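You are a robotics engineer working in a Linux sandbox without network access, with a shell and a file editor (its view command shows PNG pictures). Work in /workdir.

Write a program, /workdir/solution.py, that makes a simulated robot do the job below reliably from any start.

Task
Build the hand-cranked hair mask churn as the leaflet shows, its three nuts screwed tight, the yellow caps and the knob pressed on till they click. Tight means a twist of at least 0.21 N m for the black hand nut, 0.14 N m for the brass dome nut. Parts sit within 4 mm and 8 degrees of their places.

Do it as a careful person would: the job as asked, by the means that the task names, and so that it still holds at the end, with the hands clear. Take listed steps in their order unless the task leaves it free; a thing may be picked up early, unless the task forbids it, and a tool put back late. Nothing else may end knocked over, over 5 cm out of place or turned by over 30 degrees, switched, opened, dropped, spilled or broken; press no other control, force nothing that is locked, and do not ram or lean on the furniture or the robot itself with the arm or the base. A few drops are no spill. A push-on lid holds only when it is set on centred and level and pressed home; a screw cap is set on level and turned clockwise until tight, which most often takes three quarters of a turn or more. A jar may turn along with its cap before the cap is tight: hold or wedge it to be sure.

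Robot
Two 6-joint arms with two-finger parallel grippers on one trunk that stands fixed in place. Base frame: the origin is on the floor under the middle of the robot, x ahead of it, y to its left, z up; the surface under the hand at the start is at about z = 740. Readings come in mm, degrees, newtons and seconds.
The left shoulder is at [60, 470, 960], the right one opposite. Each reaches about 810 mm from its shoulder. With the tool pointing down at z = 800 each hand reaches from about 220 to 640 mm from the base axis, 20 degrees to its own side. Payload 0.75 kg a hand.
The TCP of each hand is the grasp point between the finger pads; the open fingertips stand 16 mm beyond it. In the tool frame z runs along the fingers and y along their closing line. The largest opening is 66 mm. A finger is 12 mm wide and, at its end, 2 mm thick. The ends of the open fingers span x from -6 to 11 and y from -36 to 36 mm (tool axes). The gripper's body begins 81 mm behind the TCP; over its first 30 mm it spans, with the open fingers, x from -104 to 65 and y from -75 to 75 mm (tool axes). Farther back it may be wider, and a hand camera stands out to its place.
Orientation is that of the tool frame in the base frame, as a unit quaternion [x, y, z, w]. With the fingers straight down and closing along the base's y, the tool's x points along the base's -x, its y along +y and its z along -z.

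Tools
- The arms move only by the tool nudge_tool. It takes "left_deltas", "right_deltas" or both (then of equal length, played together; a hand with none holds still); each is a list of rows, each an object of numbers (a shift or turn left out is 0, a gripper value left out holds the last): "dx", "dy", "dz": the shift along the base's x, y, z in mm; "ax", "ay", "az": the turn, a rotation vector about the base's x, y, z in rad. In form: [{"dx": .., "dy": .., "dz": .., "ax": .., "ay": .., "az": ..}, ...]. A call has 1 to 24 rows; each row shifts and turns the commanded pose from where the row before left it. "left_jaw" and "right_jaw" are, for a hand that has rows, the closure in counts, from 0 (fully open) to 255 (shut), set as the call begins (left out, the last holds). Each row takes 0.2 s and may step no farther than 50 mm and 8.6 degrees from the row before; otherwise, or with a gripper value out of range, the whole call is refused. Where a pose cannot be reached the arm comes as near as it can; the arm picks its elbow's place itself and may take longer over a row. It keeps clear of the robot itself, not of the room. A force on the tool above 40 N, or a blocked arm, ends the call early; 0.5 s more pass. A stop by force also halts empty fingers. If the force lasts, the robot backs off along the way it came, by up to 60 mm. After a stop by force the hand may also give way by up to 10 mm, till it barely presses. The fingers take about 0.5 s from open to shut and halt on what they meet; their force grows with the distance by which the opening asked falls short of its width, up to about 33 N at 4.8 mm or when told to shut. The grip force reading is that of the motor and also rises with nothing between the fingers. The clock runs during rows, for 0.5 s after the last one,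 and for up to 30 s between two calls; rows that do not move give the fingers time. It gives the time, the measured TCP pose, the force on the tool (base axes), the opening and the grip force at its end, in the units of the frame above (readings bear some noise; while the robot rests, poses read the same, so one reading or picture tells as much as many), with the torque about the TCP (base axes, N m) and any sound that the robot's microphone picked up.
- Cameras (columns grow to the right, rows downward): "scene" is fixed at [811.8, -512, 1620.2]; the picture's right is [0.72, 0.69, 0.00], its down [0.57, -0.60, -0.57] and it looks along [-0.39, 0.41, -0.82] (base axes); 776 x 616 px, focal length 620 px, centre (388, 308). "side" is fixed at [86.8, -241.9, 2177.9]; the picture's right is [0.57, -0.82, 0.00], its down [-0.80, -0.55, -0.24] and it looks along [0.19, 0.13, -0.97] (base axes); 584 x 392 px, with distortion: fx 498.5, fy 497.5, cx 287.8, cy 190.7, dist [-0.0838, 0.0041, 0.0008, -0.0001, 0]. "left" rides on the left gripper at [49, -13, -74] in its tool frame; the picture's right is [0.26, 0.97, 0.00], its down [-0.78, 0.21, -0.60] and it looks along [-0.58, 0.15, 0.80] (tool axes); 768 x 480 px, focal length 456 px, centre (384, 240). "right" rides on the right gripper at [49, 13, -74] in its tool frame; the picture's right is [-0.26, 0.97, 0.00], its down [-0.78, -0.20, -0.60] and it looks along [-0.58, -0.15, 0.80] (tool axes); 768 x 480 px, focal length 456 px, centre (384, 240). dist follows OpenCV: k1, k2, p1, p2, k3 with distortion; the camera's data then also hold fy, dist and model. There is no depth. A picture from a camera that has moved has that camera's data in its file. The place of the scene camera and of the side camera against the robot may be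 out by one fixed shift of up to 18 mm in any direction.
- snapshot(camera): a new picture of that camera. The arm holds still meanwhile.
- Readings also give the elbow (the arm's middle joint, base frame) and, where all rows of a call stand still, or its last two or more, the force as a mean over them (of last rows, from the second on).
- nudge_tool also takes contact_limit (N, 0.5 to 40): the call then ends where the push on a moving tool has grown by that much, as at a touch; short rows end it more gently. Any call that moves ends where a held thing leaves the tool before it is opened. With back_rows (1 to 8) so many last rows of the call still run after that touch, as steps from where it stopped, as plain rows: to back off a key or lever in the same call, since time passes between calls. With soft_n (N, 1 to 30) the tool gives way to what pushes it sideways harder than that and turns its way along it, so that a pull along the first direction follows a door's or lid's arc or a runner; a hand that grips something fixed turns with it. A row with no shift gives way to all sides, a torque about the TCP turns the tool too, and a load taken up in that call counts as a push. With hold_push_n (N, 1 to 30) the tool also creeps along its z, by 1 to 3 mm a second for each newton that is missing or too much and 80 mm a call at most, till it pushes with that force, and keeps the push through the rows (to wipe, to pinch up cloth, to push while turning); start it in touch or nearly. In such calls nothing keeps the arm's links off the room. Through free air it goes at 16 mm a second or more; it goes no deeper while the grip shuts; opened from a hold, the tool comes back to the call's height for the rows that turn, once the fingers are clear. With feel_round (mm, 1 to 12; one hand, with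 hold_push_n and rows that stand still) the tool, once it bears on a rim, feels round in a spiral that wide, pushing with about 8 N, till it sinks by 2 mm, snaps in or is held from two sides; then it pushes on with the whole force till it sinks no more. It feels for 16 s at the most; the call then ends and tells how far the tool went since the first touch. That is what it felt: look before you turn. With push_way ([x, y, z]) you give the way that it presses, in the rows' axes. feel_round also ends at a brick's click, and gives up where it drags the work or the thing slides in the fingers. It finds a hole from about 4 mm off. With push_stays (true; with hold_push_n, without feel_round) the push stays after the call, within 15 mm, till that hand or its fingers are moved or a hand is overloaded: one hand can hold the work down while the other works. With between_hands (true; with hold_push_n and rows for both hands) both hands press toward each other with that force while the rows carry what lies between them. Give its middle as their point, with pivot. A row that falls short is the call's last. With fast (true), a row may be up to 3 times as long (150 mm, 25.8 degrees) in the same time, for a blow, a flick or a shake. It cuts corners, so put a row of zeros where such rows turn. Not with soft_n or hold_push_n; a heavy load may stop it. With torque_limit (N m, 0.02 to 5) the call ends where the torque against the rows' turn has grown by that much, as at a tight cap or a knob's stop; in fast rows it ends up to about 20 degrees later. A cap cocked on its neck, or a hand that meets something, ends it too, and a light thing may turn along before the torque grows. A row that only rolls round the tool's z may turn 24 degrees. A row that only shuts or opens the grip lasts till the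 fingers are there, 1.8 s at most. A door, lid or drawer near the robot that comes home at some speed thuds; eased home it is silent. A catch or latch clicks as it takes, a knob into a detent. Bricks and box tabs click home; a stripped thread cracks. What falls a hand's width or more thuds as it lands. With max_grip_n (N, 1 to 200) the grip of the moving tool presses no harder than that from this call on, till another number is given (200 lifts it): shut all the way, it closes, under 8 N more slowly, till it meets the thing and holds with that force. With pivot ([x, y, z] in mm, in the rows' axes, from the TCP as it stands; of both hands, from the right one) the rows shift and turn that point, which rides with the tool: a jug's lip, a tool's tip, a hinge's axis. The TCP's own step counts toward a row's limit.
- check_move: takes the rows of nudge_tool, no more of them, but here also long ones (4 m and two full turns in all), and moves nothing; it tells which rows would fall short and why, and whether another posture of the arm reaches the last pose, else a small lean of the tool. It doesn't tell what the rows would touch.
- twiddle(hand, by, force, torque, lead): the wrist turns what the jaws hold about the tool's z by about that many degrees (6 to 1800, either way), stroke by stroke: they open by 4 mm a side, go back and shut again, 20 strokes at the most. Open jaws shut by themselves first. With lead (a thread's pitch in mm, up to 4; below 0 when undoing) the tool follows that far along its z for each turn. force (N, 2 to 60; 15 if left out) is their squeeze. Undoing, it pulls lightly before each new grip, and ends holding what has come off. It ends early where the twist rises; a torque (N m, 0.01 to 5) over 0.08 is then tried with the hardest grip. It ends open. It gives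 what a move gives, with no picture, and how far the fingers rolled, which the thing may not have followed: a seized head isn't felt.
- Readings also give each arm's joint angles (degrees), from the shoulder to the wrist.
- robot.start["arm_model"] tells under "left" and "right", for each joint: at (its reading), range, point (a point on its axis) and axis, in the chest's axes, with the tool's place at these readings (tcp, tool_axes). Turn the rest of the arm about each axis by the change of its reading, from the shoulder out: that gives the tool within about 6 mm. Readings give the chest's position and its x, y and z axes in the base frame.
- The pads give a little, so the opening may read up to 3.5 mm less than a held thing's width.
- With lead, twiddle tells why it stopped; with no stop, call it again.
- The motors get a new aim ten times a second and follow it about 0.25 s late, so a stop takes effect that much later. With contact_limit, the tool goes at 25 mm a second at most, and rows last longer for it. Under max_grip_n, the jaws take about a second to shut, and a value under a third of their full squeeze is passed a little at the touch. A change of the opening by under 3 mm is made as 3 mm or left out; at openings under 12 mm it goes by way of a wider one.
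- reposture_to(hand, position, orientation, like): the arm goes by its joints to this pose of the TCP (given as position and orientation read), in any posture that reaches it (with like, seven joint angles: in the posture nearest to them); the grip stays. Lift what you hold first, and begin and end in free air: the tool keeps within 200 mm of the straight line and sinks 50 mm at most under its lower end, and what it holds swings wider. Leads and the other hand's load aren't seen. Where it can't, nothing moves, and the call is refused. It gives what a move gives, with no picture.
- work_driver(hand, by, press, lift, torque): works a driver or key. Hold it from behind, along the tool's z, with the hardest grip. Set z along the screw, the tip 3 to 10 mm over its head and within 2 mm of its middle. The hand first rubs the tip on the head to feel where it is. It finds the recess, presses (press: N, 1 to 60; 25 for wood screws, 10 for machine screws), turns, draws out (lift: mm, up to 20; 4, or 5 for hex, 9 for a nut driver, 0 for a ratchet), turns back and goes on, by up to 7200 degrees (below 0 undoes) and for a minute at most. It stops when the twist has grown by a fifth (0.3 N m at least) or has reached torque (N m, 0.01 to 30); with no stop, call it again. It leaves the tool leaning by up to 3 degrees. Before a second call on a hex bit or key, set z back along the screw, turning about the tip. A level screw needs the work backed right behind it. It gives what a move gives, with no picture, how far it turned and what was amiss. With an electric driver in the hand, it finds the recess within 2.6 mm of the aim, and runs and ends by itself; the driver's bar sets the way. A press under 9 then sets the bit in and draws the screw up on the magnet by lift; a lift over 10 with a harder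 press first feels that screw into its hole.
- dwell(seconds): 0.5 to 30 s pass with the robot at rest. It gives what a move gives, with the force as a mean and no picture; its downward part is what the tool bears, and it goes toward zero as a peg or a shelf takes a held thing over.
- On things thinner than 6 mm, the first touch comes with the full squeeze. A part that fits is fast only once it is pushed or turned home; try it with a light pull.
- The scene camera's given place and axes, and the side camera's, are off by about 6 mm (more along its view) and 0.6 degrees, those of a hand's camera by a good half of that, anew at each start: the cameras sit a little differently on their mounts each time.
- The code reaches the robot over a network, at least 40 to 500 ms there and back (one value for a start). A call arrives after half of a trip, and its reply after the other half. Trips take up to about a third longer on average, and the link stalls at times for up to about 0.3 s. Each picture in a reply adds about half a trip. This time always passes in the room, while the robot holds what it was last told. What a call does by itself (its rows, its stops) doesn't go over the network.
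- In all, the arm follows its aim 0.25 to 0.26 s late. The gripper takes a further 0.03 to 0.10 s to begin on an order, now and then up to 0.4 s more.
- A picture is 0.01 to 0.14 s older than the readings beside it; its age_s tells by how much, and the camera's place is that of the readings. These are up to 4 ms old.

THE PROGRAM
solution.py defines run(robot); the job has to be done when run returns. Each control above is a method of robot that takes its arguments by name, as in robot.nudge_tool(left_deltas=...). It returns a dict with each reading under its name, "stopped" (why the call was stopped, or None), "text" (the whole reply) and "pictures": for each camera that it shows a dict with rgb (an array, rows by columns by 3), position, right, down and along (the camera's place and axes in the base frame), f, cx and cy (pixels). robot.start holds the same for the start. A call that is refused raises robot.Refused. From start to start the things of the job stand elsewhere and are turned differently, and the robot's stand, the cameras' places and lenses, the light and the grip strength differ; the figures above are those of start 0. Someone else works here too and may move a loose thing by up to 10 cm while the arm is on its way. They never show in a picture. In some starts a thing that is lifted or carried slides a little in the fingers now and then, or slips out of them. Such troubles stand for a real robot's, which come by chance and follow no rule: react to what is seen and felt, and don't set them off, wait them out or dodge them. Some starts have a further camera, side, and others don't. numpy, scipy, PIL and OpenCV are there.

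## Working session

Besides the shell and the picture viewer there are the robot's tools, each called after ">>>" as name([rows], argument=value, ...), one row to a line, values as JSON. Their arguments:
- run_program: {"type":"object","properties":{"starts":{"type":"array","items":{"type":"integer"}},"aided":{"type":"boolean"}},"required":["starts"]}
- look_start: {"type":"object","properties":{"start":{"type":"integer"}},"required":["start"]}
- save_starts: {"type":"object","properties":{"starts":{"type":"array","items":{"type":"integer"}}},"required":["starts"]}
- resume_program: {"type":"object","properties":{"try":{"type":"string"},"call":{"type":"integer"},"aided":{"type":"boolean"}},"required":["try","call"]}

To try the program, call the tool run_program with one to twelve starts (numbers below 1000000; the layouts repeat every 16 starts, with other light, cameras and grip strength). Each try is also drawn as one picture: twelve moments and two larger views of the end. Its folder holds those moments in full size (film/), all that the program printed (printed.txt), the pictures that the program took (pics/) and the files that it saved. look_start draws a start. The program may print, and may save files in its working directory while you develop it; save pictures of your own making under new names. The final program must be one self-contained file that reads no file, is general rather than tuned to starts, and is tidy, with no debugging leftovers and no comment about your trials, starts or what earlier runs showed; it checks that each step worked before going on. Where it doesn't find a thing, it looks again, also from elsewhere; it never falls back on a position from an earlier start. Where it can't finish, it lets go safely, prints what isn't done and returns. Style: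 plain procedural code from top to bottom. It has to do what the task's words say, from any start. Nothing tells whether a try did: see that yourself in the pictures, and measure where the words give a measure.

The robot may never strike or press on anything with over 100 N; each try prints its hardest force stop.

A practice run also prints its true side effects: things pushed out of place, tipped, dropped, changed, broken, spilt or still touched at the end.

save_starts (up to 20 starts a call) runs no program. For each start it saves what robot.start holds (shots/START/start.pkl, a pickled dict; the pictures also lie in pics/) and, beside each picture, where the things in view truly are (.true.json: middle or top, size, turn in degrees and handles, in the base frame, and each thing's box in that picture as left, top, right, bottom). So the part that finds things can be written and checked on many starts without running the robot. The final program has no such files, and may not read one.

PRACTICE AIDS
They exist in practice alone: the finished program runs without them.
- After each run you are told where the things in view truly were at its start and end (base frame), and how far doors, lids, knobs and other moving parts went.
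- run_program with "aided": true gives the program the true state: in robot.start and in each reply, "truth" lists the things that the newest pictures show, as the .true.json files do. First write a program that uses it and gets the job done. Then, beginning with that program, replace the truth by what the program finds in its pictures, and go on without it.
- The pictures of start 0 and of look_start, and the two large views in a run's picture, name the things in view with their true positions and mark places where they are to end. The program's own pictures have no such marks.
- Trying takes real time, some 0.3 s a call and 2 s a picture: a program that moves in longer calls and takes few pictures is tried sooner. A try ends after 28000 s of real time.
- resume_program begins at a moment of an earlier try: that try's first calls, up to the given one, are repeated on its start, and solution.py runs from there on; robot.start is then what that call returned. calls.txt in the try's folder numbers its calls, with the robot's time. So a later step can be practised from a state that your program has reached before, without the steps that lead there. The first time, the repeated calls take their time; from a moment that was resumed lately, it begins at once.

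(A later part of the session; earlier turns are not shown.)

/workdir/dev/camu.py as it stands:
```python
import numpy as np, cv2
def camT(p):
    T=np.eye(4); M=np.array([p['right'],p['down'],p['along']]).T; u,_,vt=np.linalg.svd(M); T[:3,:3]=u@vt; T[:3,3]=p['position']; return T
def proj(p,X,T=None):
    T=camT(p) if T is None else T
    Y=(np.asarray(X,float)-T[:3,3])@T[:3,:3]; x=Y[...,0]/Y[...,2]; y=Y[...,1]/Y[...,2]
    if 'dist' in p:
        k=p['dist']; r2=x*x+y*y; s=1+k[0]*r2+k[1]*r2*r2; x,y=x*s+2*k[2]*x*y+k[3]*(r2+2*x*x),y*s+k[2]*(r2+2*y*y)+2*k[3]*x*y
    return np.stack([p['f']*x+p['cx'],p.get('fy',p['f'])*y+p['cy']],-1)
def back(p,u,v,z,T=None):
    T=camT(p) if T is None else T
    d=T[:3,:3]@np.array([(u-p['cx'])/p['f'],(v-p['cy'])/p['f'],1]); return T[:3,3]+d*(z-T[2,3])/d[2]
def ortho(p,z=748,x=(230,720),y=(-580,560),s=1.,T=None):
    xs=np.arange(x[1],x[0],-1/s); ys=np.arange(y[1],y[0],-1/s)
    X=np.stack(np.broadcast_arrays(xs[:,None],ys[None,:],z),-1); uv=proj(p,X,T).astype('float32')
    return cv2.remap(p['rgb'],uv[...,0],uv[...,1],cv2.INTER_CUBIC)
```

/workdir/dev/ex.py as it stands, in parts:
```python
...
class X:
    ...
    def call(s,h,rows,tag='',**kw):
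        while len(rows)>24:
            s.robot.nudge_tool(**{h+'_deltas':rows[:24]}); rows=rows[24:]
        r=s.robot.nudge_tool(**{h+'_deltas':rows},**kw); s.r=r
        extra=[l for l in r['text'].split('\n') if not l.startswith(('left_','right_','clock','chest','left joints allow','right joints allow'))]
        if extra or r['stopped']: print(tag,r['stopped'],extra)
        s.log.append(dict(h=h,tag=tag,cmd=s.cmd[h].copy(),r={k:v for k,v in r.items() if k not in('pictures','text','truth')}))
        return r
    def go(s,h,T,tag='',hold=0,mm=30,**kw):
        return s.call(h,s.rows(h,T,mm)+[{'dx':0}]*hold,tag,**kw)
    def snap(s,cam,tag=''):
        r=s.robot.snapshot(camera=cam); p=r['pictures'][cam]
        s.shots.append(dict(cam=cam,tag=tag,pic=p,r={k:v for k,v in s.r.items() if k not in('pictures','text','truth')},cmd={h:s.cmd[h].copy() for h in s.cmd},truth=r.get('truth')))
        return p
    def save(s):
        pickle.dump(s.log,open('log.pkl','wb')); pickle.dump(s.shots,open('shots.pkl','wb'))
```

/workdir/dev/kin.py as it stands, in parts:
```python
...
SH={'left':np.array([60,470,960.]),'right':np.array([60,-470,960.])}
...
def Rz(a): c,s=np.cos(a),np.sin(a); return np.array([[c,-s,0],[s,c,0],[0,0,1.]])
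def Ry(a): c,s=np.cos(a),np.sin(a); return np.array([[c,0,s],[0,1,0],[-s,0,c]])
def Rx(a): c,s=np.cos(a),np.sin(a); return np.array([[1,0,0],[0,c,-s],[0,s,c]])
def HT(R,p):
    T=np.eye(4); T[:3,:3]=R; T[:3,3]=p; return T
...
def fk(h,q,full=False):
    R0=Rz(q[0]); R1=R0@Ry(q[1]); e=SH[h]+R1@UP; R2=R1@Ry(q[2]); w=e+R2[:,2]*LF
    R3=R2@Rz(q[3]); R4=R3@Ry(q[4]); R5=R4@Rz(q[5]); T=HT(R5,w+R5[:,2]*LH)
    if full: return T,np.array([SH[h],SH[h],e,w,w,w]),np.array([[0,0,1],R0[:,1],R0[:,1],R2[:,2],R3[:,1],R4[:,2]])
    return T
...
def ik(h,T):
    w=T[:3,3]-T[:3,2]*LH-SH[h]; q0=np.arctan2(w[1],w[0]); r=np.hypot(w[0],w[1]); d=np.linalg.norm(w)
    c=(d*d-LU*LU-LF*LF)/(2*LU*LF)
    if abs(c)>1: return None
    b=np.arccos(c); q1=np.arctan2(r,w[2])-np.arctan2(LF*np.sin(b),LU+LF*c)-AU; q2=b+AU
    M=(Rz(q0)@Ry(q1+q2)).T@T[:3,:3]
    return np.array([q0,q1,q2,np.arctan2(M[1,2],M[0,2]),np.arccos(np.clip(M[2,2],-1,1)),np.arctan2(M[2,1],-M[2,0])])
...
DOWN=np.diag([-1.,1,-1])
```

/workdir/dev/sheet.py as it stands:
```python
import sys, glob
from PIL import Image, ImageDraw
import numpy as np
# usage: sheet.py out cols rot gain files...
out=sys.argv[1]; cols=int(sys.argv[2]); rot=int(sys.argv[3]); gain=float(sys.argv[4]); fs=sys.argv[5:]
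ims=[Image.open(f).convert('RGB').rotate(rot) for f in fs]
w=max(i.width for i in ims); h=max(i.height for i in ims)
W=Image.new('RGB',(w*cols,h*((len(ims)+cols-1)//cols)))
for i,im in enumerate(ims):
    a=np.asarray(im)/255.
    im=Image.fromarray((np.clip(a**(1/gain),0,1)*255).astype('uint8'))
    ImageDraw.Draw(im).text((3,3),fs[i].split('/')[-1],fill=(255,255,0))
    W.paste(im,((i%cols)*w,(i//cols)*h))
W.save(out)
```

View /tmp/a.png

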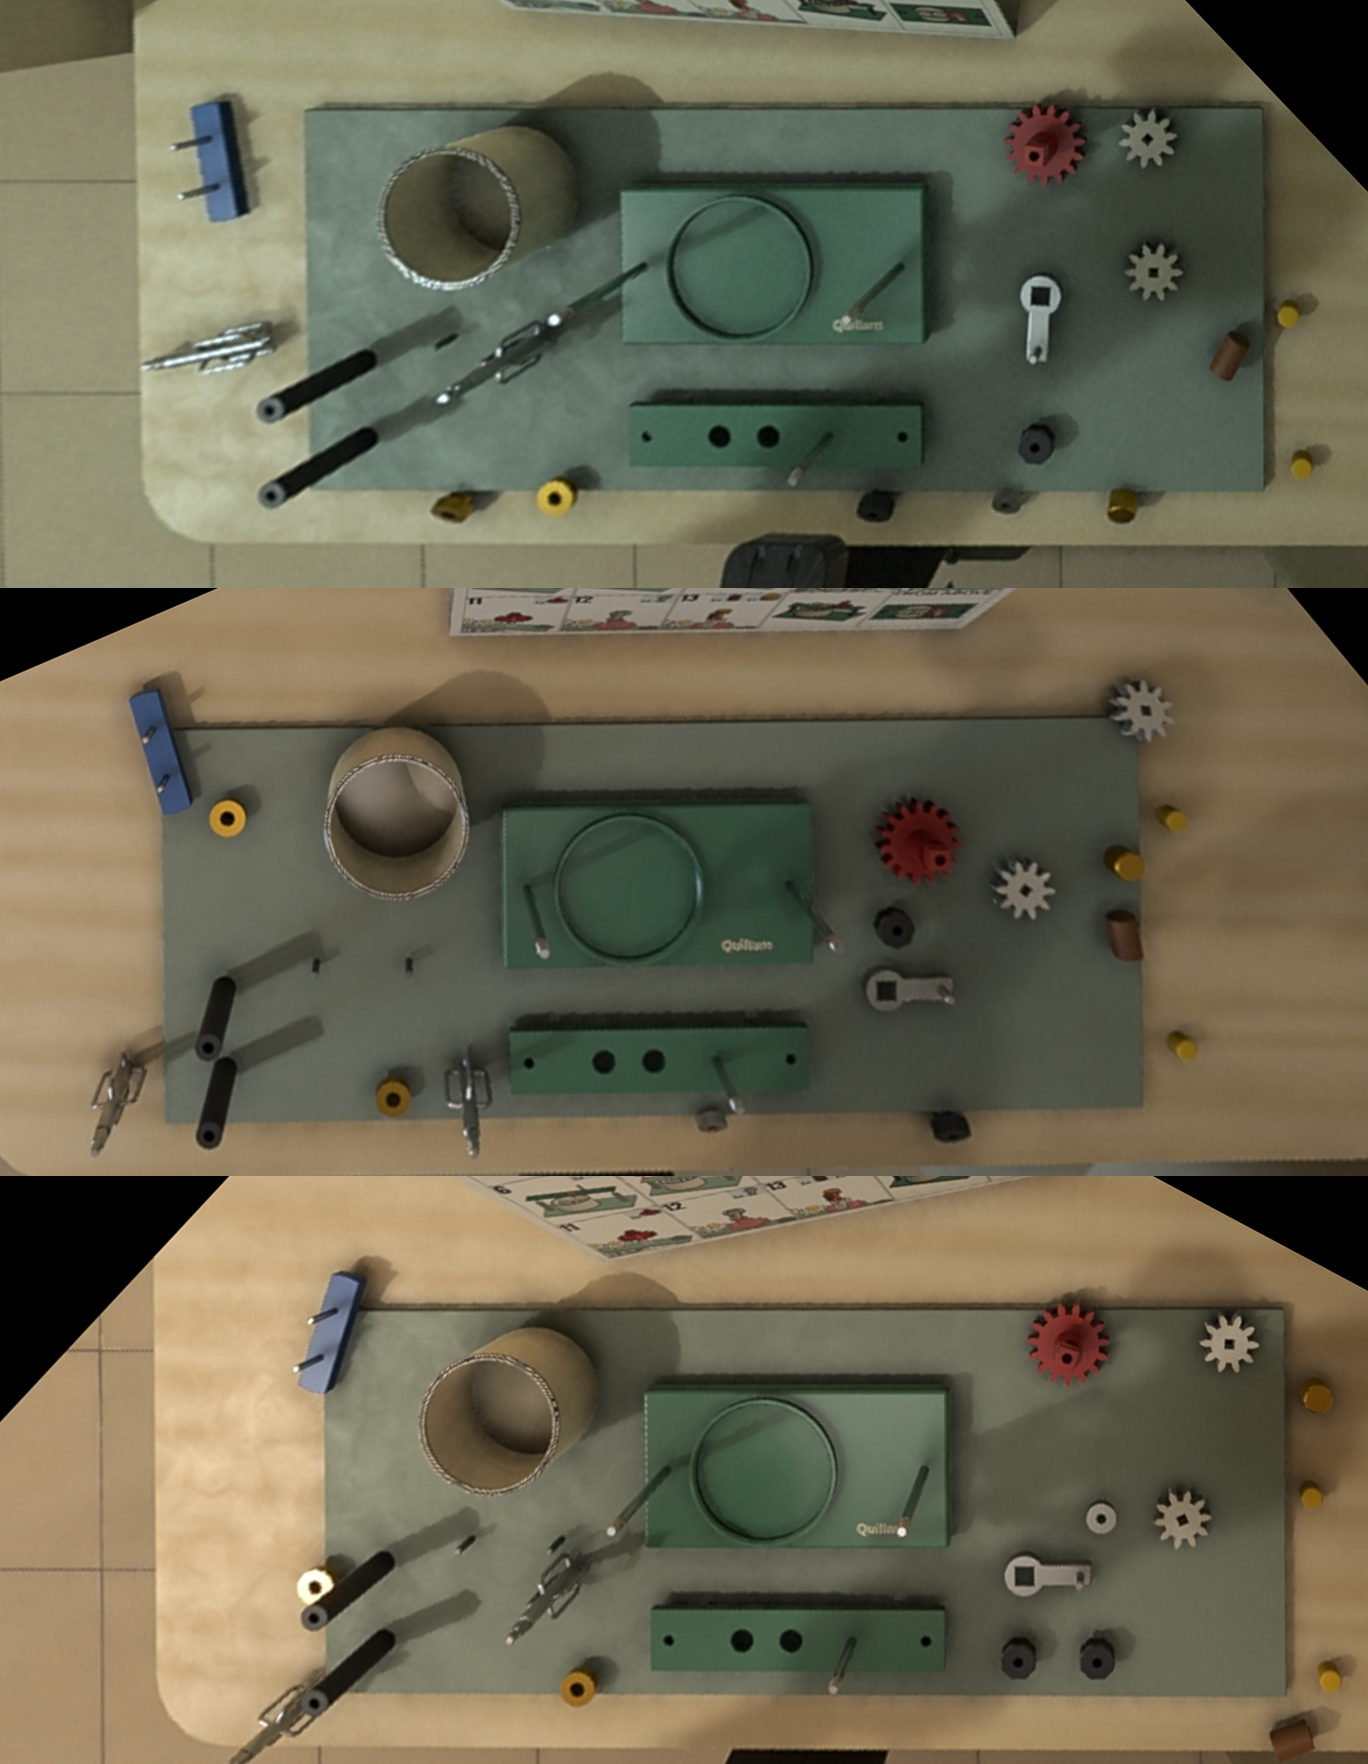

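```bash
cd /workdir; cat > solution.py <<'EOF'
import sys; sys.path.insert(0,'/workdir/dev')
from ex import *
def run(robot):
    x=X(robot)
    tg={'right':[('nut',342,-303,790),('nut2',290,-167,790),('collar',291,-276,780),('dome',289,-374,790),('cap2',322,-522,785),('cap',447,-510,785),('knob',414,-461,795),('gear',486,-400,790),('big',590,-311,820),('crank',446,-306,800),('stud',493,-200,895),('bridge',353,-130,855)],
        'left':[('bush',301,92,790),('bush2',288,185,790),('sleeve',343,260,860),('paddle',428,110,880),('lying',417,388,795),('bar',575,382,810),('pot',540,150,860)]}
    x.go('left',HT(DOWN,[350,330,1020]))
    for h in ('right','left'):
        for n,a,b,c in tg[h]:
            az=np.arctan2(b-SH[h][1],a-60)
            for k,yaw in enumerate((-0.9,0.9)):
                R=Rz(az+yaw)@DOWN
                if k==0:
                    U=x.cmd[h].copy(); U[2,3]=930
                    rows=x.rows(h,U)+x.rows(h,HT(R,[a,b,930]))
                    x.call(h,rows)
                    x.go(h,HT(R,[a,b,c]),hold=1)
                else:
                    U=x.cmd[h].copy(); U[2,3]=max(c,830)
                    x.call(h,x.rows(h,U)+x.rows(h,HT(R,U[:3,3]))+x.rows(h,HT(R,[a,b,c]))+[{'dx':0}])
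                x.snap(h,n)
        U=x.cmd[h].copy(); U[2,3]=1000; x.go(h,U)
        x.go(h,HT(DOWN,[330,SH[h][1]*.8,1020]))
    x.save()
EOF
```

```text
(no output)
```

>>> run_program(starts=[0])

```text
start 0: the program ran to its end; ended at 247 s after 100 calls; force stops 0; side effects: none; picture: runs/005_start0/film.png
truly, at the start (base frame, mm): churn base middle [493.0, -90.0, 808.0], turned -90.0 degrees; enamel pot middle [550.0, 132.0, 783.0], turned -90.0 degrees; pivot bar middle [575.0, 382.0, 760.0], turned -171.0 degrees; wire paddle middle [428.0, 110.0, 800.0], turned -90.0 degrees; black sleeve middle [408.0, 260.0, 789.0], turned -90.0 degrees; brass bush middle [301.0, 92.0, 755.0], turned -146.0 degrees; small gear middle [595.0, -396.0, 754.0], turned 134.0 degrees; wire paddle middle [417.0, 388.0, 753.0], turned -169.0 degrees; black sleeve middle [343.0, 260.0, 789.0], turned -90.0 degrees; brass bush middle [288.0, 185.0, 751.0], turned -28.0 degrees; small gear middle [486.0, -400.0, 754.0], turned -90.0 degrees; green bridge middle [353.0, -90.0, 791.0], turned -90.0 degrees; steel collar middle [291.0, -276.0, 749.0], turned 91.0 degrees; big gear middle [590.0, -311.0, 770.0], turned 84.0 degrees; crank arm middle [446.0, -306.0, 761.0], turned 177.0 degrees; yellow shaft cap middle [447.0, -510.0, 747.0], turned -101.0 degrees
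truly, at the end (base frame, mm): churn base middle [493.0, -90.0, 808.0], turned -90.0 degrees; enamel pot middle [550.0, 132.0, 783.0], turned -90.0 degrees; pivot bar middle [575.0, 382.0, 760.0], turned -171.0 degrees; wire paddle middle [428.0, 110.0, 800.0], turned -90.0 degrees; black sleeve middle [408.0, 260.0, 789.0], turned -90.0 degrees; brass bush middle [301.0, 92.0, 755.0], turned -146.0 degrees; small gear middle [595.0, -396.0, 754.0], turned 134.0 degrees; wire paddle middle [417.0, 388.0, 753.0], turned -169.0 degrees; black sleeve middle [343.0, 260.0, 789.0], turned -90.0 degrees; brass bush middle [288.0, 185.0, 751.0], turned -28.0 degrees; small gear middle [486.0, -400.0, 754.0], turned -90.0 degrees; green bridge middle [353.0, -90.0, 791.0], turned -90.0 degrees; steel collar middle [291.0, -276.0, 749.0], turned 91.0 degrees; big gear middle [590.0, -311.0, 770.0], turned 84.0 degrees; crank arm middle [446.0, -306.0, 761.0], turned 177.0 degrees; yellow shaft cap middle [447.0, -510.0, 747.0], turned -101.0 degrees
 None ['left hand out of reach, approached as far as the arm can: row 4 (row 4: the arm is stretched; short by 18.0 mm and 0.0 degrees)']
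```

```bash
cd /workdir; cat > /tmp/an.py <<'EOF'
import sys; sys.path.insert(0,'/workdir/dev')
from kin import *
from PIL import Image, ImageDraw
S=pickle.load(open('/workdir/runs/005_start0/shots.pkl','rb'))
print([(i,s['tag']) for i,s in enumerate(S)])
def sheet(idx,out,box=(200,0,570,300),sc=1.0,cols=4):
    w=int((box[2]-box[0])*sc); h=int((box[3]-box[1])*sc)
    W=Image.new('RGB',(w*cols,h*((len(idx)+cols-1)//cols)))
    for k,i in enumerate(idx):
        a=(S[i]['pic']['rgb']/255.)**0.7
        im=Image.fromarray((a*255).astype('uint8')).crop(box).resize((w,h),Image.LANCZOS).rotate(180)
        ImageDraw.Draw(im).text((3,3),f"{i} {S[i]['tag']}",fill=(255,255,0))
        W.paste(im,((k%cols)*w,(k//cols)*h))
    W.save(out)
sheet(range(20),'/tmp/a.png')
sheet(range(20,len(S)),'/tmp/b.png',box=(150,0,620,300),cols=3)
EOF
python3 /tmp/an.py
```

```text
[(0, 'nut'), (1, 'nut'), (2, 'nut2'), (3, 'nut2'), (4, 'collar'), (5, 'collar'), (6, 'dome'), (7, 'dome'), (8, 'cap2'), (9, 'cap2'), (10, 'cap'), (11, 'cap'), (12, 'knob'), (13, 'knob'), (14, 'gear'), (15, 'gear'), (16, 'big'), (17, 'big'), (18, 'crank'), (19, 'crank'), (20, 'stud'), (21, 'stud'), (22, 'bridge'), (23, 'bridge'), (24, 'bush'), (25, 'bush'), (26, 'bush2'), (27, 'bush2'), (28, 'sleeve'), (29, 'sleeve'), (30, 'paddle'), (31, 'paddle'), (32, 'lying'), (33, 'lying'), (34, 'bar'), (35, 'bar'), (36, 'pot'), (37, 'pot')]
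```

View /tmp/a.png

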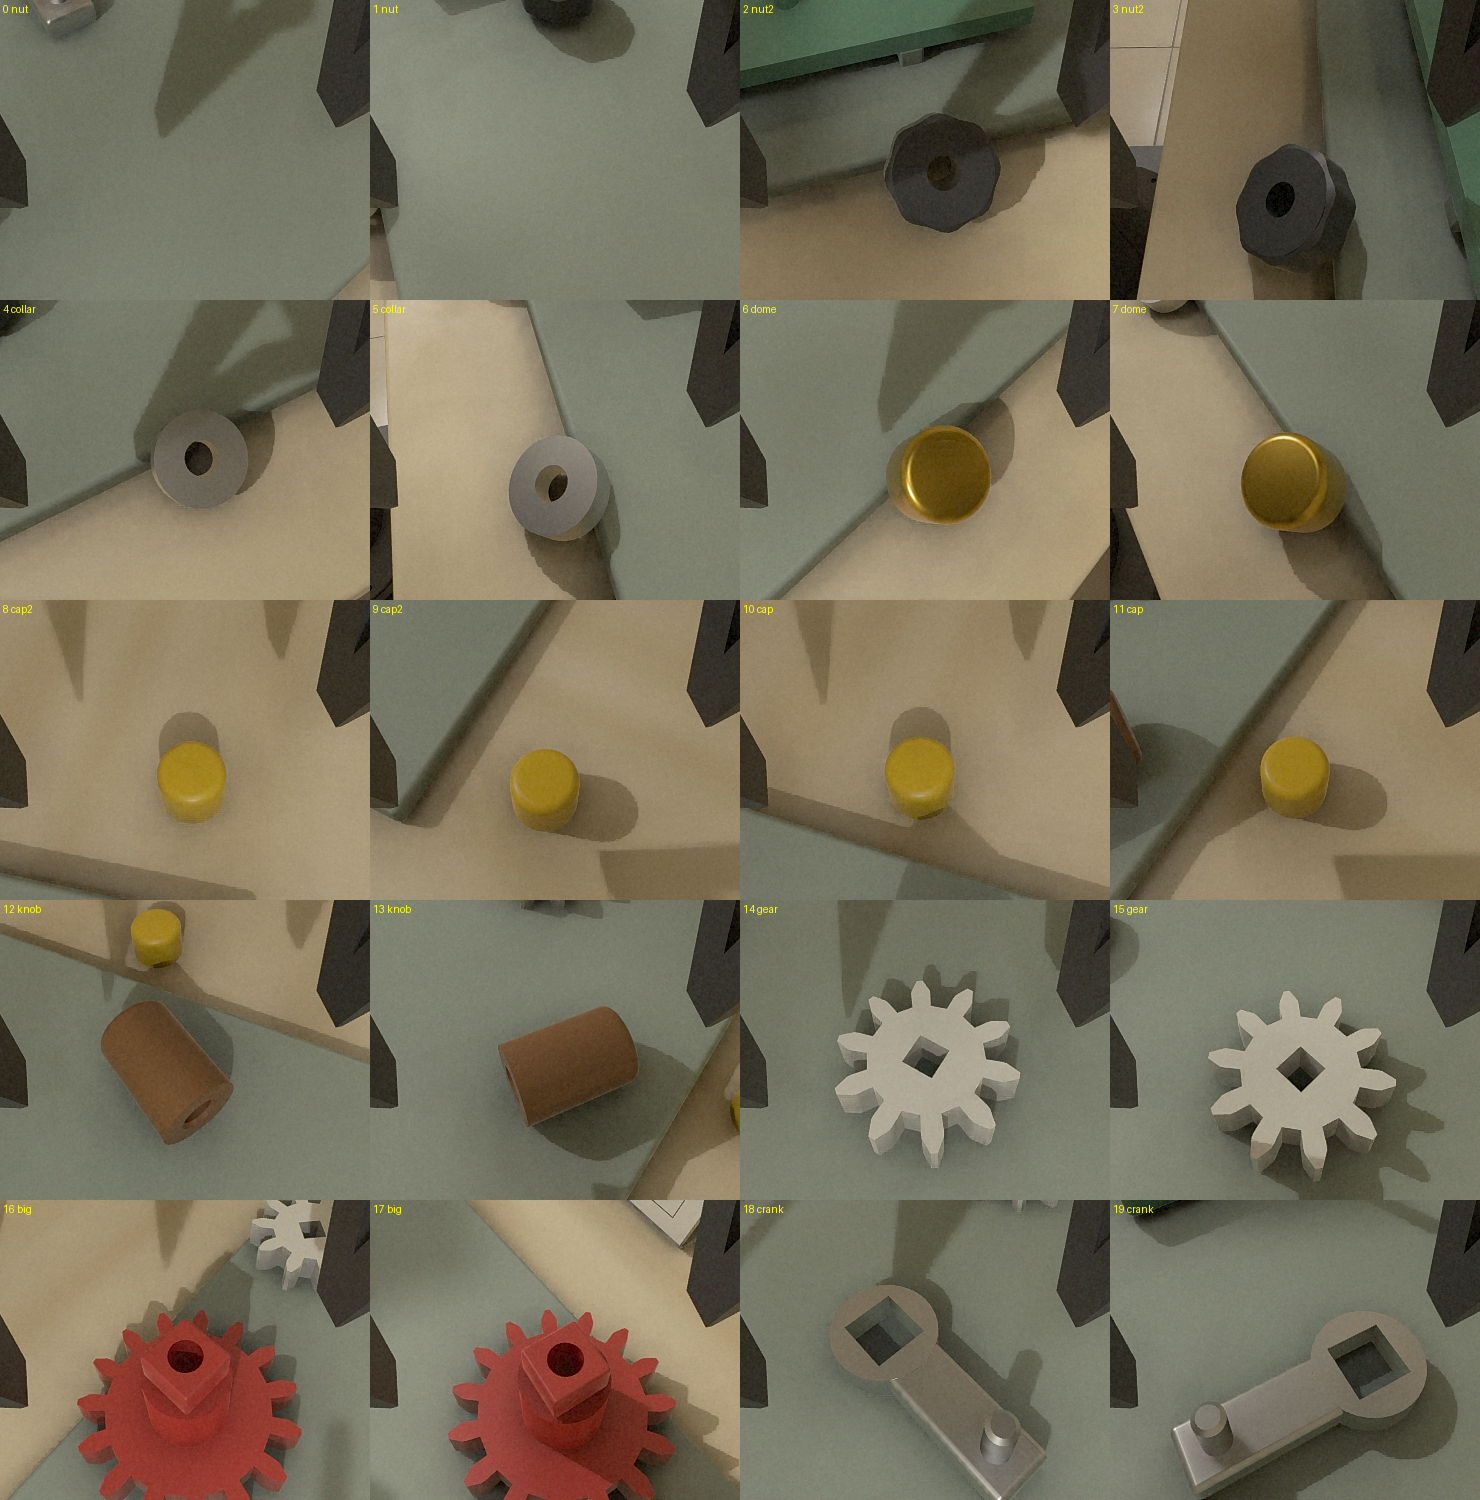

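View /tmp/b.png

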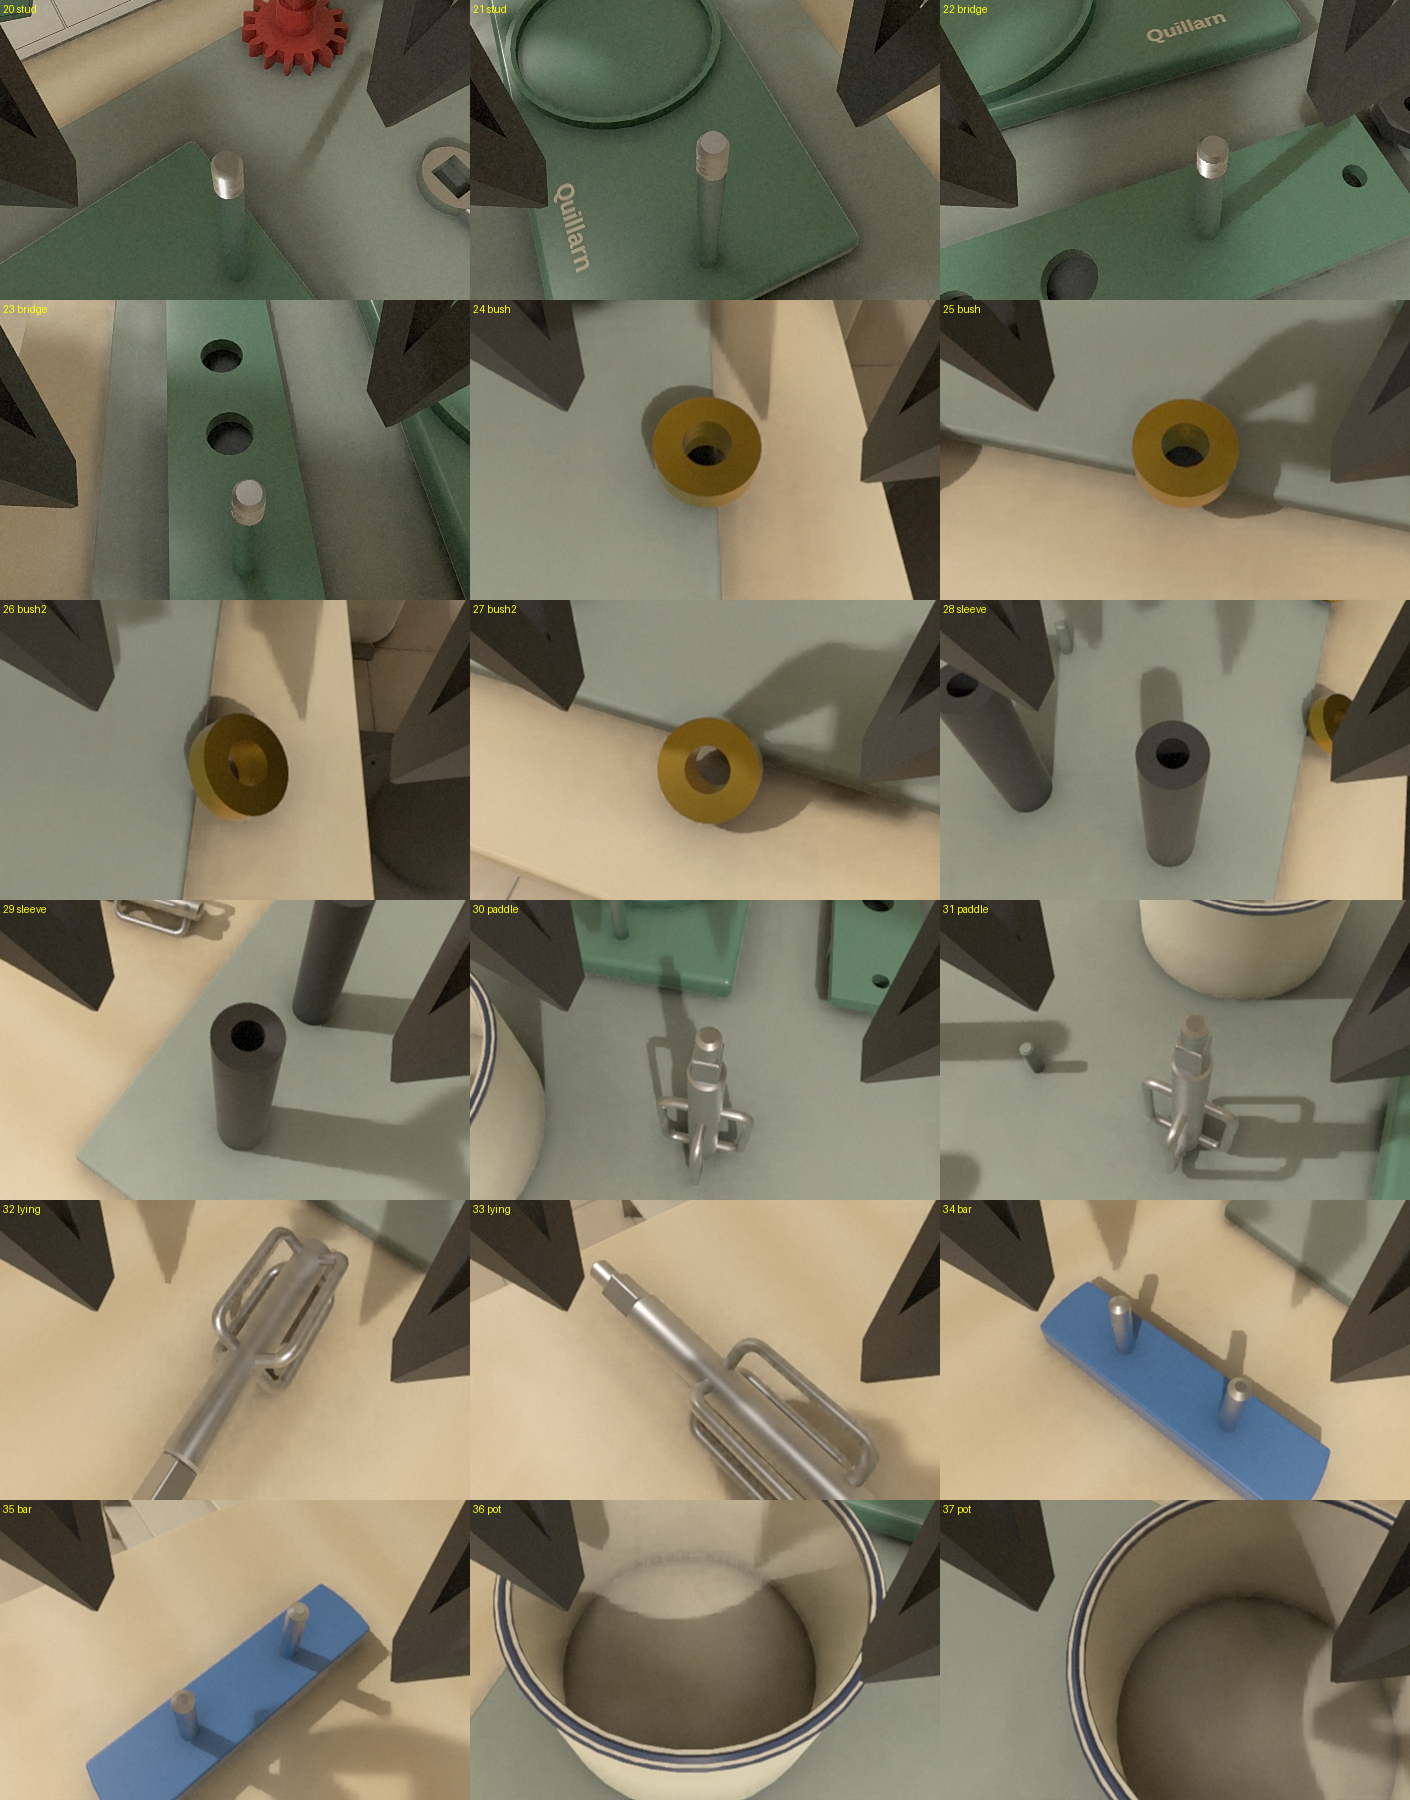

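```bash
cd /workdir
cat > dev/vis.py <<'EOF'
import numpy as np, cv2
from scipy.spatial.transform import Rotation as Rot
from kin import *
def inv(T):
    U=np.eye(4); U[:3,:3]=T[:3,:3].T; U[:3,3]=-T[:3,:3].T@T[:3,3]; return U
def app(T,P): return np.asarray(P,float)@T[:3,:3].T+T[:3,3]
def unit(v): return v/np.maximum(np.linalg.norm(v,axis=-1,keepdims=True),1e-9)
def circle(r,x=0.,y=0.,step=1.5):
    a=np.linspace(0,2*np.pi,int(np.clip(2*np.pi*r/step,20,90)),endpoint=False); n=np.c_[np.cos(a),np.sin(a)]
    return dict(p=n*r+[x,y],n=n,c=np.array([x,y]),r=r)
def polygon(corners,step=1.5):
    c=np.array(corners,float); p=[];n=[]
    for a,b in zip(c,np.roll(c,-1,0)):
        L=np.linalg.norm(b-a); k=max(1,int(round(L/step))); t=(np.arange(k)+.5)/k
        p.append(a+t[:,None]*(b-a)); n.append(np.tile([(b-a)[1]/L,-(b-a)[0]/L],(k,1)))
    return dict(p=np.vstack(p),n=np.vstack(n),corners=c)
def box(lx,ly,x=0.,y=0.,step=1.5):
    return polygon(np.array([[-1,-1],[1,-1],[1,1],[-1,1]])*[lx/2,ly/2]+[x,y],step)
def solid(outline,z0,z1,holes=(),fillet=0.,foot=True):
    s=dict(o=outline,z0=z0,z1=z1,holes=holes,fillet=fillet,foot=foot)
    if 'r' not in outline or any('r' not in h for h in holes):
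        lo=outline['p'].min(0)-3; size=outline['p'].max(0)+3-lo; k=min(6.,900/size.max()); m=np.zeros((size*k).astype(int)[::-1]+1,np.uint8)
        for o,v in [(outline,1)]+[(h,0) for h in holes]:
            cv2.fillPoly(m,[np.round((o.get('corners',o['p'])-lo)*k*16).astype(np.int32)],v,shift=4)
        s.update(mask=cv2.erode(m,np.ones((3,3),np.uint8),iterations=2),lo=lo,k=k)
    return s
def hidden(shape,P,C):
    """which rays from P to C (shape frame) pass through the shape"""
    D=C-P; D=D+(np.abs(D)<1e-9)*1e-9; out=np.zeros(len(P),bool)
    for s in shape:
        if 'o' not in s: continue
        f=s['fillet']
        ta=(s['z0']+.15-P[:,2])/D[:,2]; tb=(s['z1']-.15-.7*f-P[:,2])/D[:,2]
        ta,tb=np.clip(np.minimum(ta,tb),0,1),np.clip(np.maximum(ta,tb),0,1); i=np.flatnonzero((tb>ta)&~out)
        if not len(i): continue
        A=P[i,:2]+ta[i,None]*D[i,:2]; B=P[i,:2]+tb[i,None]*D[i,:2]
        if 'mask' in s:
            Q=((A[:,None]+np.linspace(0,1,9)[:,None]*(B-A)[:,None]-s['lo'])*s['k']+.5).astype(int); h,w=s['mask'].shape
            out[i]=s['mask'][np.clip(Q[...,1],0,h-1),np.clip(Q[...,0],0,w-1)].any(1)
        else:
            A=A-s['o']['c']; B=B-s['o']['c']; E=B-A; t=np.clip(-(A*E).sum(1)/((E*E).sum(1)+1e-9),0,1)
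            hit=np.linalg.norm(A+t[:,None]*E,axis=1)<s['o']['r']-.2-.3*f
            for h in s['holes']: hit&=np.maximum(np.linalg.norm(A,axis=1),np.linalg.norm(B,axis=1))>h['r']+.2
            out[i]=hit
    return out
def edges(shape,C):
    """edge points, tangents of a shape seen from C (shape frame)"""
    P=[];T=[]
    def line(a,b):
        L=np.linalg.norm(b-a); k=int(np.clip(L/2,1,25)); P.append(a+((np.arange(k)+.5)/k)[:,None]*(b-a)); T.append(np.tile((b-a)/L,(k,1)))
    for s in shape:
        if 'rod' in s:
            a,b,r=s['rod']; side=unit(np.cross(b-a,C-a))*r
            line(a+side,b+side); line(a-side,b-side); continue
        o=s['o']; f=s['fillet']
        for k,c in enumerate((o,)+tuple(s['holes'])):
            p,n=c['p'],c['n']; t=np.c_[-n[:,1],n[:,0],0*n[:,0]]
            if s['foot'] or k: P.append(np.c_[p,np.full(len(p),s['z0'])]); T.append(t)
            if f and not k:
                vr=((C[:2]-p)*n).sum(1); vz=C[2]-s['z1']; a=np.arctan2(-vr*np.sign(vz),abs(vz)); ok=a>0
                P.append(np.c_[p-n*(f*(1-np.cos(a)))[:,None],s['z1']-f*(1-np.sin(a))][ok]); T.append(t[ok])
            else: P.append(np.c_[p,np.full(len(p),s['z1'])]); T.append(t)
        if s['z1']-s['z0']<2.5: continue
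        if 'r' in o:
            d=C[:2]-o['c']; L=np.linalg.norm(d)
            ups=[o['c']+o['r']*np.array([np.cos(a),np.sin(a)]) for a in np.arctan2(d[1],d[0])+np.array([-1,1])*np.arccos(o['r']/L)] if L>o['r'] else []
        else: ups=o['corners'] if len(o['corners'])<=8 else []
        for u in ups: line(np.r_[u,s['z0']],np.r_[u,s['z1']-f])
    P=np.vstack(P);T=np.vstack(T); ok=~hidden(shape,P,C)
    return P[ok],T[ok]
def project(view,W):
    Y=(W-view['T'][:3,3])@view['T'][:3,:3]
    return Y[...,:2]/np.maximum(Y[...,2:],1.)*view['f']+view['c']
def make_view(pic,T=None,free=None):
    from camu import camT
    img=cv2.GaussianBlur(np.log(pic['rgb'].astype(np.float32)+12),(0,0),0.9)
    return dict(T=camT(pic) if T is None else T,f=pic['f'],c=np.array([pic['cx']-.5,pic['cy']-.5]),rgb=pic['rgb'],log=img,
                free=np.ones(img.shape[:2],bool) if free is None else free)
def outline(view,shape,T,others=()):
    """visible edge points: object-frame points, pixels, pixel normals"""
    C=view['T'][:3,3]; P,D=edges(shape,app(inv(T),C)); W=app(T,P); uv=project(view,W); h,w=view['free'].shape
    ok=(uv[:,0]>4)&(uv[:,0]<w-5)&(uv[:,1]>4)&(uv[:,1]<h-5)&((W-C)@view['T'][:3,2]>20)
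    ok[ok]=view['free'][uv[ok,1].astype(int),uv[ok,0].astype(int)]
    P,D,W,uv=P[ok],D[ok],W[ok],uv[ok]
    ok=np.ones(len(P),bool)
    for sh,U in others:
        V=inv(U); ok&=~hidden(sh,app(V,W),app(V,C))
    P,D,W,uv=P[ok],D[ok],W[ok],uv[ok]
    t=unit(project(view,W+.1*D@T[:3,:3].T)-uv)
    return P,uv,np.c_[t[:,1],-t[:,0]]
def seek(view,uv,n,reach):
    """offset along n to the likeliest edge, and its strength 0..1"""
    R=int(np.ceil(reach*2))+2; s=np.arange(-R,R+1.); t=np.c_[-n[:,1],n[:,0]]
    prof=0
    for k in (-1.5,0,1.5):
        Q=(uv[:,None]+s[:,None]*n[:,None]+k*t[:,None]).astype(np.float32)
        prof=prof+cv2.remap(view['log'],Q[...,0],Q[...,1],cv2.INTER_LINEAR,borderMode=cv2.BORDER_REPLICATE)/3
    d=(prof[:,2:]-prof[:,:-2])/2; m=d.mean(2,keepdims=True); g=np.sqrt(m[...,0]**2+4*((d-m)**2).sum(2))
    peak=(g[:,1:-1]>=g[:,2:])&(g[:,1:-1]>g[:,:-2]); s=s[2:-2]
    k=np.argmax(peak*g[:,1:-1]**2/(g[:,1:-1]**2+.035**2)*np.exp(-.5*(s/reach)**2),1); i=np.arange(len(uv))
    a,b,c=g[i,k],g[i,k+1],g[i,k+2]
    return s[k]+np.clip(.5*(a-c)/np.minimum(a-2*b+c,-1e-6),-.5,.5),peak[i,k]*b**2/(b**2+.025**2)
def draw(view,items,gain=.7,scale=1):
    im=((view['rgb']/255.)**gain*255).astype(np.uint8); im=cv2.resize(im,None,fx=scale,fy=scale,interpolation=cv2.INTER_CUBIC)
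    for i,(sh,T) in enumerate(items):
        P,uv,n=outline(view,sh,T,items[:i]+items[i+1:])
        for u in uv: cv2.circle(im,tuple(np.round(((u+.5)*scale-.5)*8).astype(int)),6,(255,0,255),-1,cv2.LINE_AA,3)
    return im
EOF
cat > solution.py <<'EOF'
import sys; sys.path.insert(0,'/workdir/dev')
from ex import *
def run(robot):
    x=X(robot); rng=np.random.default_rng(1)
    # finger geometry: different openings
    x.go('left',HT(DOWN,[330,380,1020]))
    for h in ('right','left'):
        sg=-1 if h=='right' else 1
        for i in range(36):
            while True:
                p=np.array([rng.uniform(280,520),rng.uniform(-330,40) if h=='right' else rng.uniform(-20,260),rng.uniform(900,990)])
                yaw=np.arctan2(-90-p[1],480-p[0])+rng.uniform(-.6,.6)
                t=rng.normal(0,.2,2)*(i%2)
                T=HT(Rz(yaw)@Ry(t[0])@Rx(t[1])@DOWN,p); q=ik(h,T)
                if q is not None and q[2]>np.radians(45) and abs(q[5])<2.6 and abs(yaw)<2: break
            q0=ik(h,x.cmd[h]); n=int(np.ceil(np.abs(np.degrees(q-q0)*[2,2,2,1,1,1]).max()/6))+1
            rows=[]
            for k in range(1,n+1): rows+=x.rows(h,fk(h,q0+(q-q0)*k/n),mm=45)
            x.call(h,rows+[{'dx':0}]); x.snap(h,'survey')
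        x.go(h,HT(Rz(0)@DOWN,[400,sg*380,1000]))
        for jaw in (0,60,120,180,255,0):
            x.call(h,[{'dx':0}]*3,**{h+'_jaw':jaw}); x.snap(h,f'jaw{jaw}')
    x.save()
EOF
```

```text
(no output)
```

>>> run_program(starts=[0,16])

```text
start 0: the program ran to its end; ended at 358 s after 172 calls; force stops 0; side effects: none; picture: runs/006_start0/film.png
truly, at the start (base frame, mm): churn base middle [493.0, -90.0, 808.0], turned -90.0 degrees; enamel pot middle [550.0, 132.0, 783.0], turned -90.0 degrees; pivot bar middle [575.0, 382.0, 760.0], turned -171.0 degrees; wire paddle middle [428.0, 110.0, 800.0], turned -90.0 degrees; black sleeve middle [408.0, 260.0, 789.0], turned -90.0 degrees; brass bush middle [301.0, 92.0, 755.0], turned -146.0 degrees; small gear middle [595.0, -396.0, 754.0], turned 134.0 degrees; wire paddle middle [417.0, 388.0, 753.0], turned -169.0 degrees; black sleeve middle [343.0, 260.0, 789.0], turned -90.0 degrees; brass bush middle [288.0, 185.0, 751.0], turned -28.0 degrees; small gear middle [486.0, -400.0, 754.0], turned -90.0 degrees; green bridge middle [353.0, -90.0, 791.0], turned -90.0 degrees; steel collar middle [291.0, -276.0, 749.0], turned 91.0 degrees; big gear middle [590.0, -311.0, 770.0], turned 84.0 degrees; crank arm middle [446.0, -306.0, 761.0], turned 177.0 degrees; yellow shaft cap middle [447.0, -510.0, 747.0], turned -101.0 degrees
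truly, at the end (base frame, mm): churn base middle [493.0, -90.0, 808.0], turned -90.0 degrees; enamel pot middle [550.0, 132.0, 783.0], turned -90.0 degrees; pivot bar middle [575.0, 382.0, 760.0], turned -171.0 degrees; wire paddle middle [428.0, 110.0, 800.0], turned -90.0 degrees; black sleeve middle [408.0, 260.0, 789.0], turned -90.0 degrees; brass bush middle [301.0, 92.0, 755.0], turned -146.0 degrees; small gear middle [595.0, -396.0, 754.0], turned 134.0 degrees; wire paddle middle [417.0, 388.0, 753.0], turned -169.0 degrees; black sleeve middle [343.0, 260.0, 789.0], turned -90.0 degrees; brass bush middle [288.0, 185.0, 751.0], turned -28.0 degrees; small gear middle [486.0, -400.0, 754.0], turned -90.0 degrees; green bridge middle [353.0, -90.0, 791.0], turned -90.0 degrees; steel collar middle [291.0, -276.0, 749.0], turned 91.0 degrees; big gear middle [590.0, -311.0, 770.0], turned 84.0 degrees; crank arm middle [446.0, -306.0, 761.0], turned 177.0 degrees; yellow shaft cap middle [447.0, -510.0, 747.0], turned -101.0 degrees

start 16: the program ran to its end; ended at 291 s after 172 calls; force stops 0; side effects: none; picture: runs/006_start16/film.png
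truly, at the start (base frame, mm): churn base middle [493.0, -90.0, 808.0], turned -90.0 degrees; enamel pot middle [550.0, 132.0, 783.0], turned -90.0 degrees; pivot bar middle [575.0, 382.0, 760.0], turned -171.0 degrees; wire paddle middle [428.0, 110.0, 800.0], turned -90.0 degrees; black sleeve middle [408.0, 260.0, 789.0], turned -90.0 degrees; brass bush middle [301.0, 92.0, 755.0], turned -146.0 degrees; small gear middle [595.0, -396.0, 754.0], turned 134.0 degrees; wire paddle middle [416.0, 389.0, 753.0], turned -169.0 degrees; black sleeve middle [343.0, 260.0, 789.0], turned -90.0 degrees; brass bush middle [288.0, 185.0, 751.0], turned -28.0 degrees; small gear middle [486.0, -400.0, 754.0], turned -90.0 degrees; green bridge middle [353.0, -90.0, 791.0], turned -90.0 degrees; steel collar middle [291.0, -276.0, 749.0], turned 91.0 degrees; big gear middle [590.0, -310.0, 770.0], turned 84.0 degrees; crank arm middle [446.0, -306.0, 761.0], turned 177.0 degrees; yellow shaft cap middle [447.0, -510.0, 747.0], turned -101.0 degrees
truly, at the end (base frame, mm): churn base middle [493.0, -90.0, 808.0], turned -90.0 degrees; enamel pot middle [550.0, 132.0, 783.0], turned -90.0 degrees; pivot bar middle [575.0, 382.0, 760.0], turned -171.0 degrees; wire paddle middle [428.0, 110.0, 800.0], turned -90.0 degrees; black sleeve middle [408.0, 260.0, 789.0], turned -90.0 degrees; brass bush middle [301.0, 92.0, 755.0], turned -146.0 degrees; small gear middle [595.0, -396.0, 754.0], turned 134.0 degrees; wire paddle middle [416.0, 389.0, 753.0], turned -169.0 degrees; black sleeve middle [343.0, 260.0, 789.0], turned -90.0 degrees; brass bush middle [288.0, 185.0, 751.0], turned -28.0 degrees; small gear middle [486.0, -400.0, 754.0], turned -90.0 degrees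; green bridge middle [353.0, -90.0, 791.0], turned -90.0 degrees; steel collar middle [291.0, -276.0, 749.0], turned 91.0 degrees; big gear middle [590.0, -310.0, 770.0], turned 84.0 degrees; crank arm middle [446.0, -306.0, 761.0], turned 177.0 degrees; yellow shaft cap middle [447.0, -510.0, 747.0], turned -101.0 degrees
```

```bash
cd /workdir; ls -la --time-style=full-iso runs/006_start0/{solution.py,shots.pkl} runs/006_start16/{solution.py,shots.pkl}; df -h /workdir | tail -1; cat runs/006_start0/printed.txt; cat > dev/models.py <<'EOF'
from vis import *
def gear(n,root,tip,wr,wp,wt,pitch,phase=0.):
    pts=[]
    for k in range(n):
        R=Rz(phase+2*np.pi*k/n)[:2,:2]
        pts+=[R@p for p in ([root,-wr],[pitch,-wp],[tip,-wt],[tip,wt],[pitch,wp],[root,wr])]
    return polygon(pts)
def pin(r,z0,z1,x=0.,y=0.,c=1.,ch=1.5):
    return [solid(circle(r,x,y),z0,z1-ch),solid(circle(r-c,x,y),z1-ch,z1,foot=False)]
M={}
M['mat']=[solid(box(800,320,step=8),-8,0,fillet=1.5,foot=False)]
M['base']=[solid(box(250,130,step=4),0,12,fillet=2),solid(circle(59,25),12,18,[circle(55,25)])]+pin(4,12,120,105)+pin(4,12,120,-105)
M['bridge']=[solid(box(240,50,step=3),0,10,[circle(4.6,105),circle(4.6,-105),circle(9.5,5),circle(9.5,45)])]+pin(4,10,71,-45)
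M['pot']=[solid(circle(54),0,70,[circle(50.5)])]
M['sleeve']=[solid(circle(10),0,82,[circle(4.6)])]
M['gear']=[solid(gear(10,15,23.5,2.4,2.4,1.,20),0,12,[box(9,9)])]
M['big']=[solid(gear(15,25,33.5,2.4,2.4,1.,30),0,12),solid(circle(12),12,34),solid(box(15,15),34,44,[circle(4.5)])]
def at(x,y,z,yaw=0): return HT(Rz(np.radians(yaw)),[x,y,z])
EOF
cat > /tmp/an.py <<'EOF'
import sys; sys.path.insert(0,'/workdir/dev')
from models import *
from PIL import Image
S=pickle.load(open('/workdir/runs/006_start0/shots.pkl','rb'))
W=[(M['mat'],at(453,-100,748,90)),(M['base'],at(493,-90,748,90)),(M['bridge'],at(353,-90,756,90)),(M['pot'],at(550,132,748)),(M['sleeve'],at(343,260,748)),(M['sleeve'],at(408,260,748)),(M['gear'],at(486,-400,748,-90)),(M['big'],at(590,-311,748,84))]
ims=[draw(make_view(S[i]['pic']),W) for i in (0,2,44,46)]
Image.fromarray(np.vstack([np.hstack(ims[:2]),np.hstack(ims[2:])])).save('/tmp/a.png')
print([(s['tag'],s['r'][s['cam']+'_width']) for s in S if 'jaw' in s['tag']])
ims=[((S[i]['pic']['rgb']/255.)**.55*255).astype('uint8') for i in (36,38,39,40)]
Image.fromarray(np.vstack([np.hstack(ims[:2]),np.hstack(ims[2:])])).save('/tmp/b.png')
EOF
python3 /tmp/an.py
```

```text
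-rw-r--r-- 1 agent agent 93045454 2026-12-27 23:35:02.411862630 +0000 runs/006_start0/shots.pkl
-rw-r--r-- 1 agent agent     1163 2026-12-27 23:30:56.408164272 +0000 runs/006_start0/solution.py
-rw-r--r-- 1 agent agent 93045454 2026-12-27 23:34:25.531861075 +0000 runs/006_start16/shots.pkl
-rw-r--r-- 1 agent agent     1163 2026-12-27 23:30:56.638196347 +0000 runs/006_start16/solution.py
/dev/vda        252G  1.8G   80G   3% /
[('jaw0', 66.0), ('jaw60', 50.0), ('jaw120', 35.0), ('jaw180', 19.0), ('jaw255', 0.0), ('jaw0', 66.0), ('jaw0', 66.0), ('jaw60', 50.0), ('jaw120', 35.0), ('jaw180', 19.0), ('jaw255', 0.0), ('jaw0', 66.0)]
```

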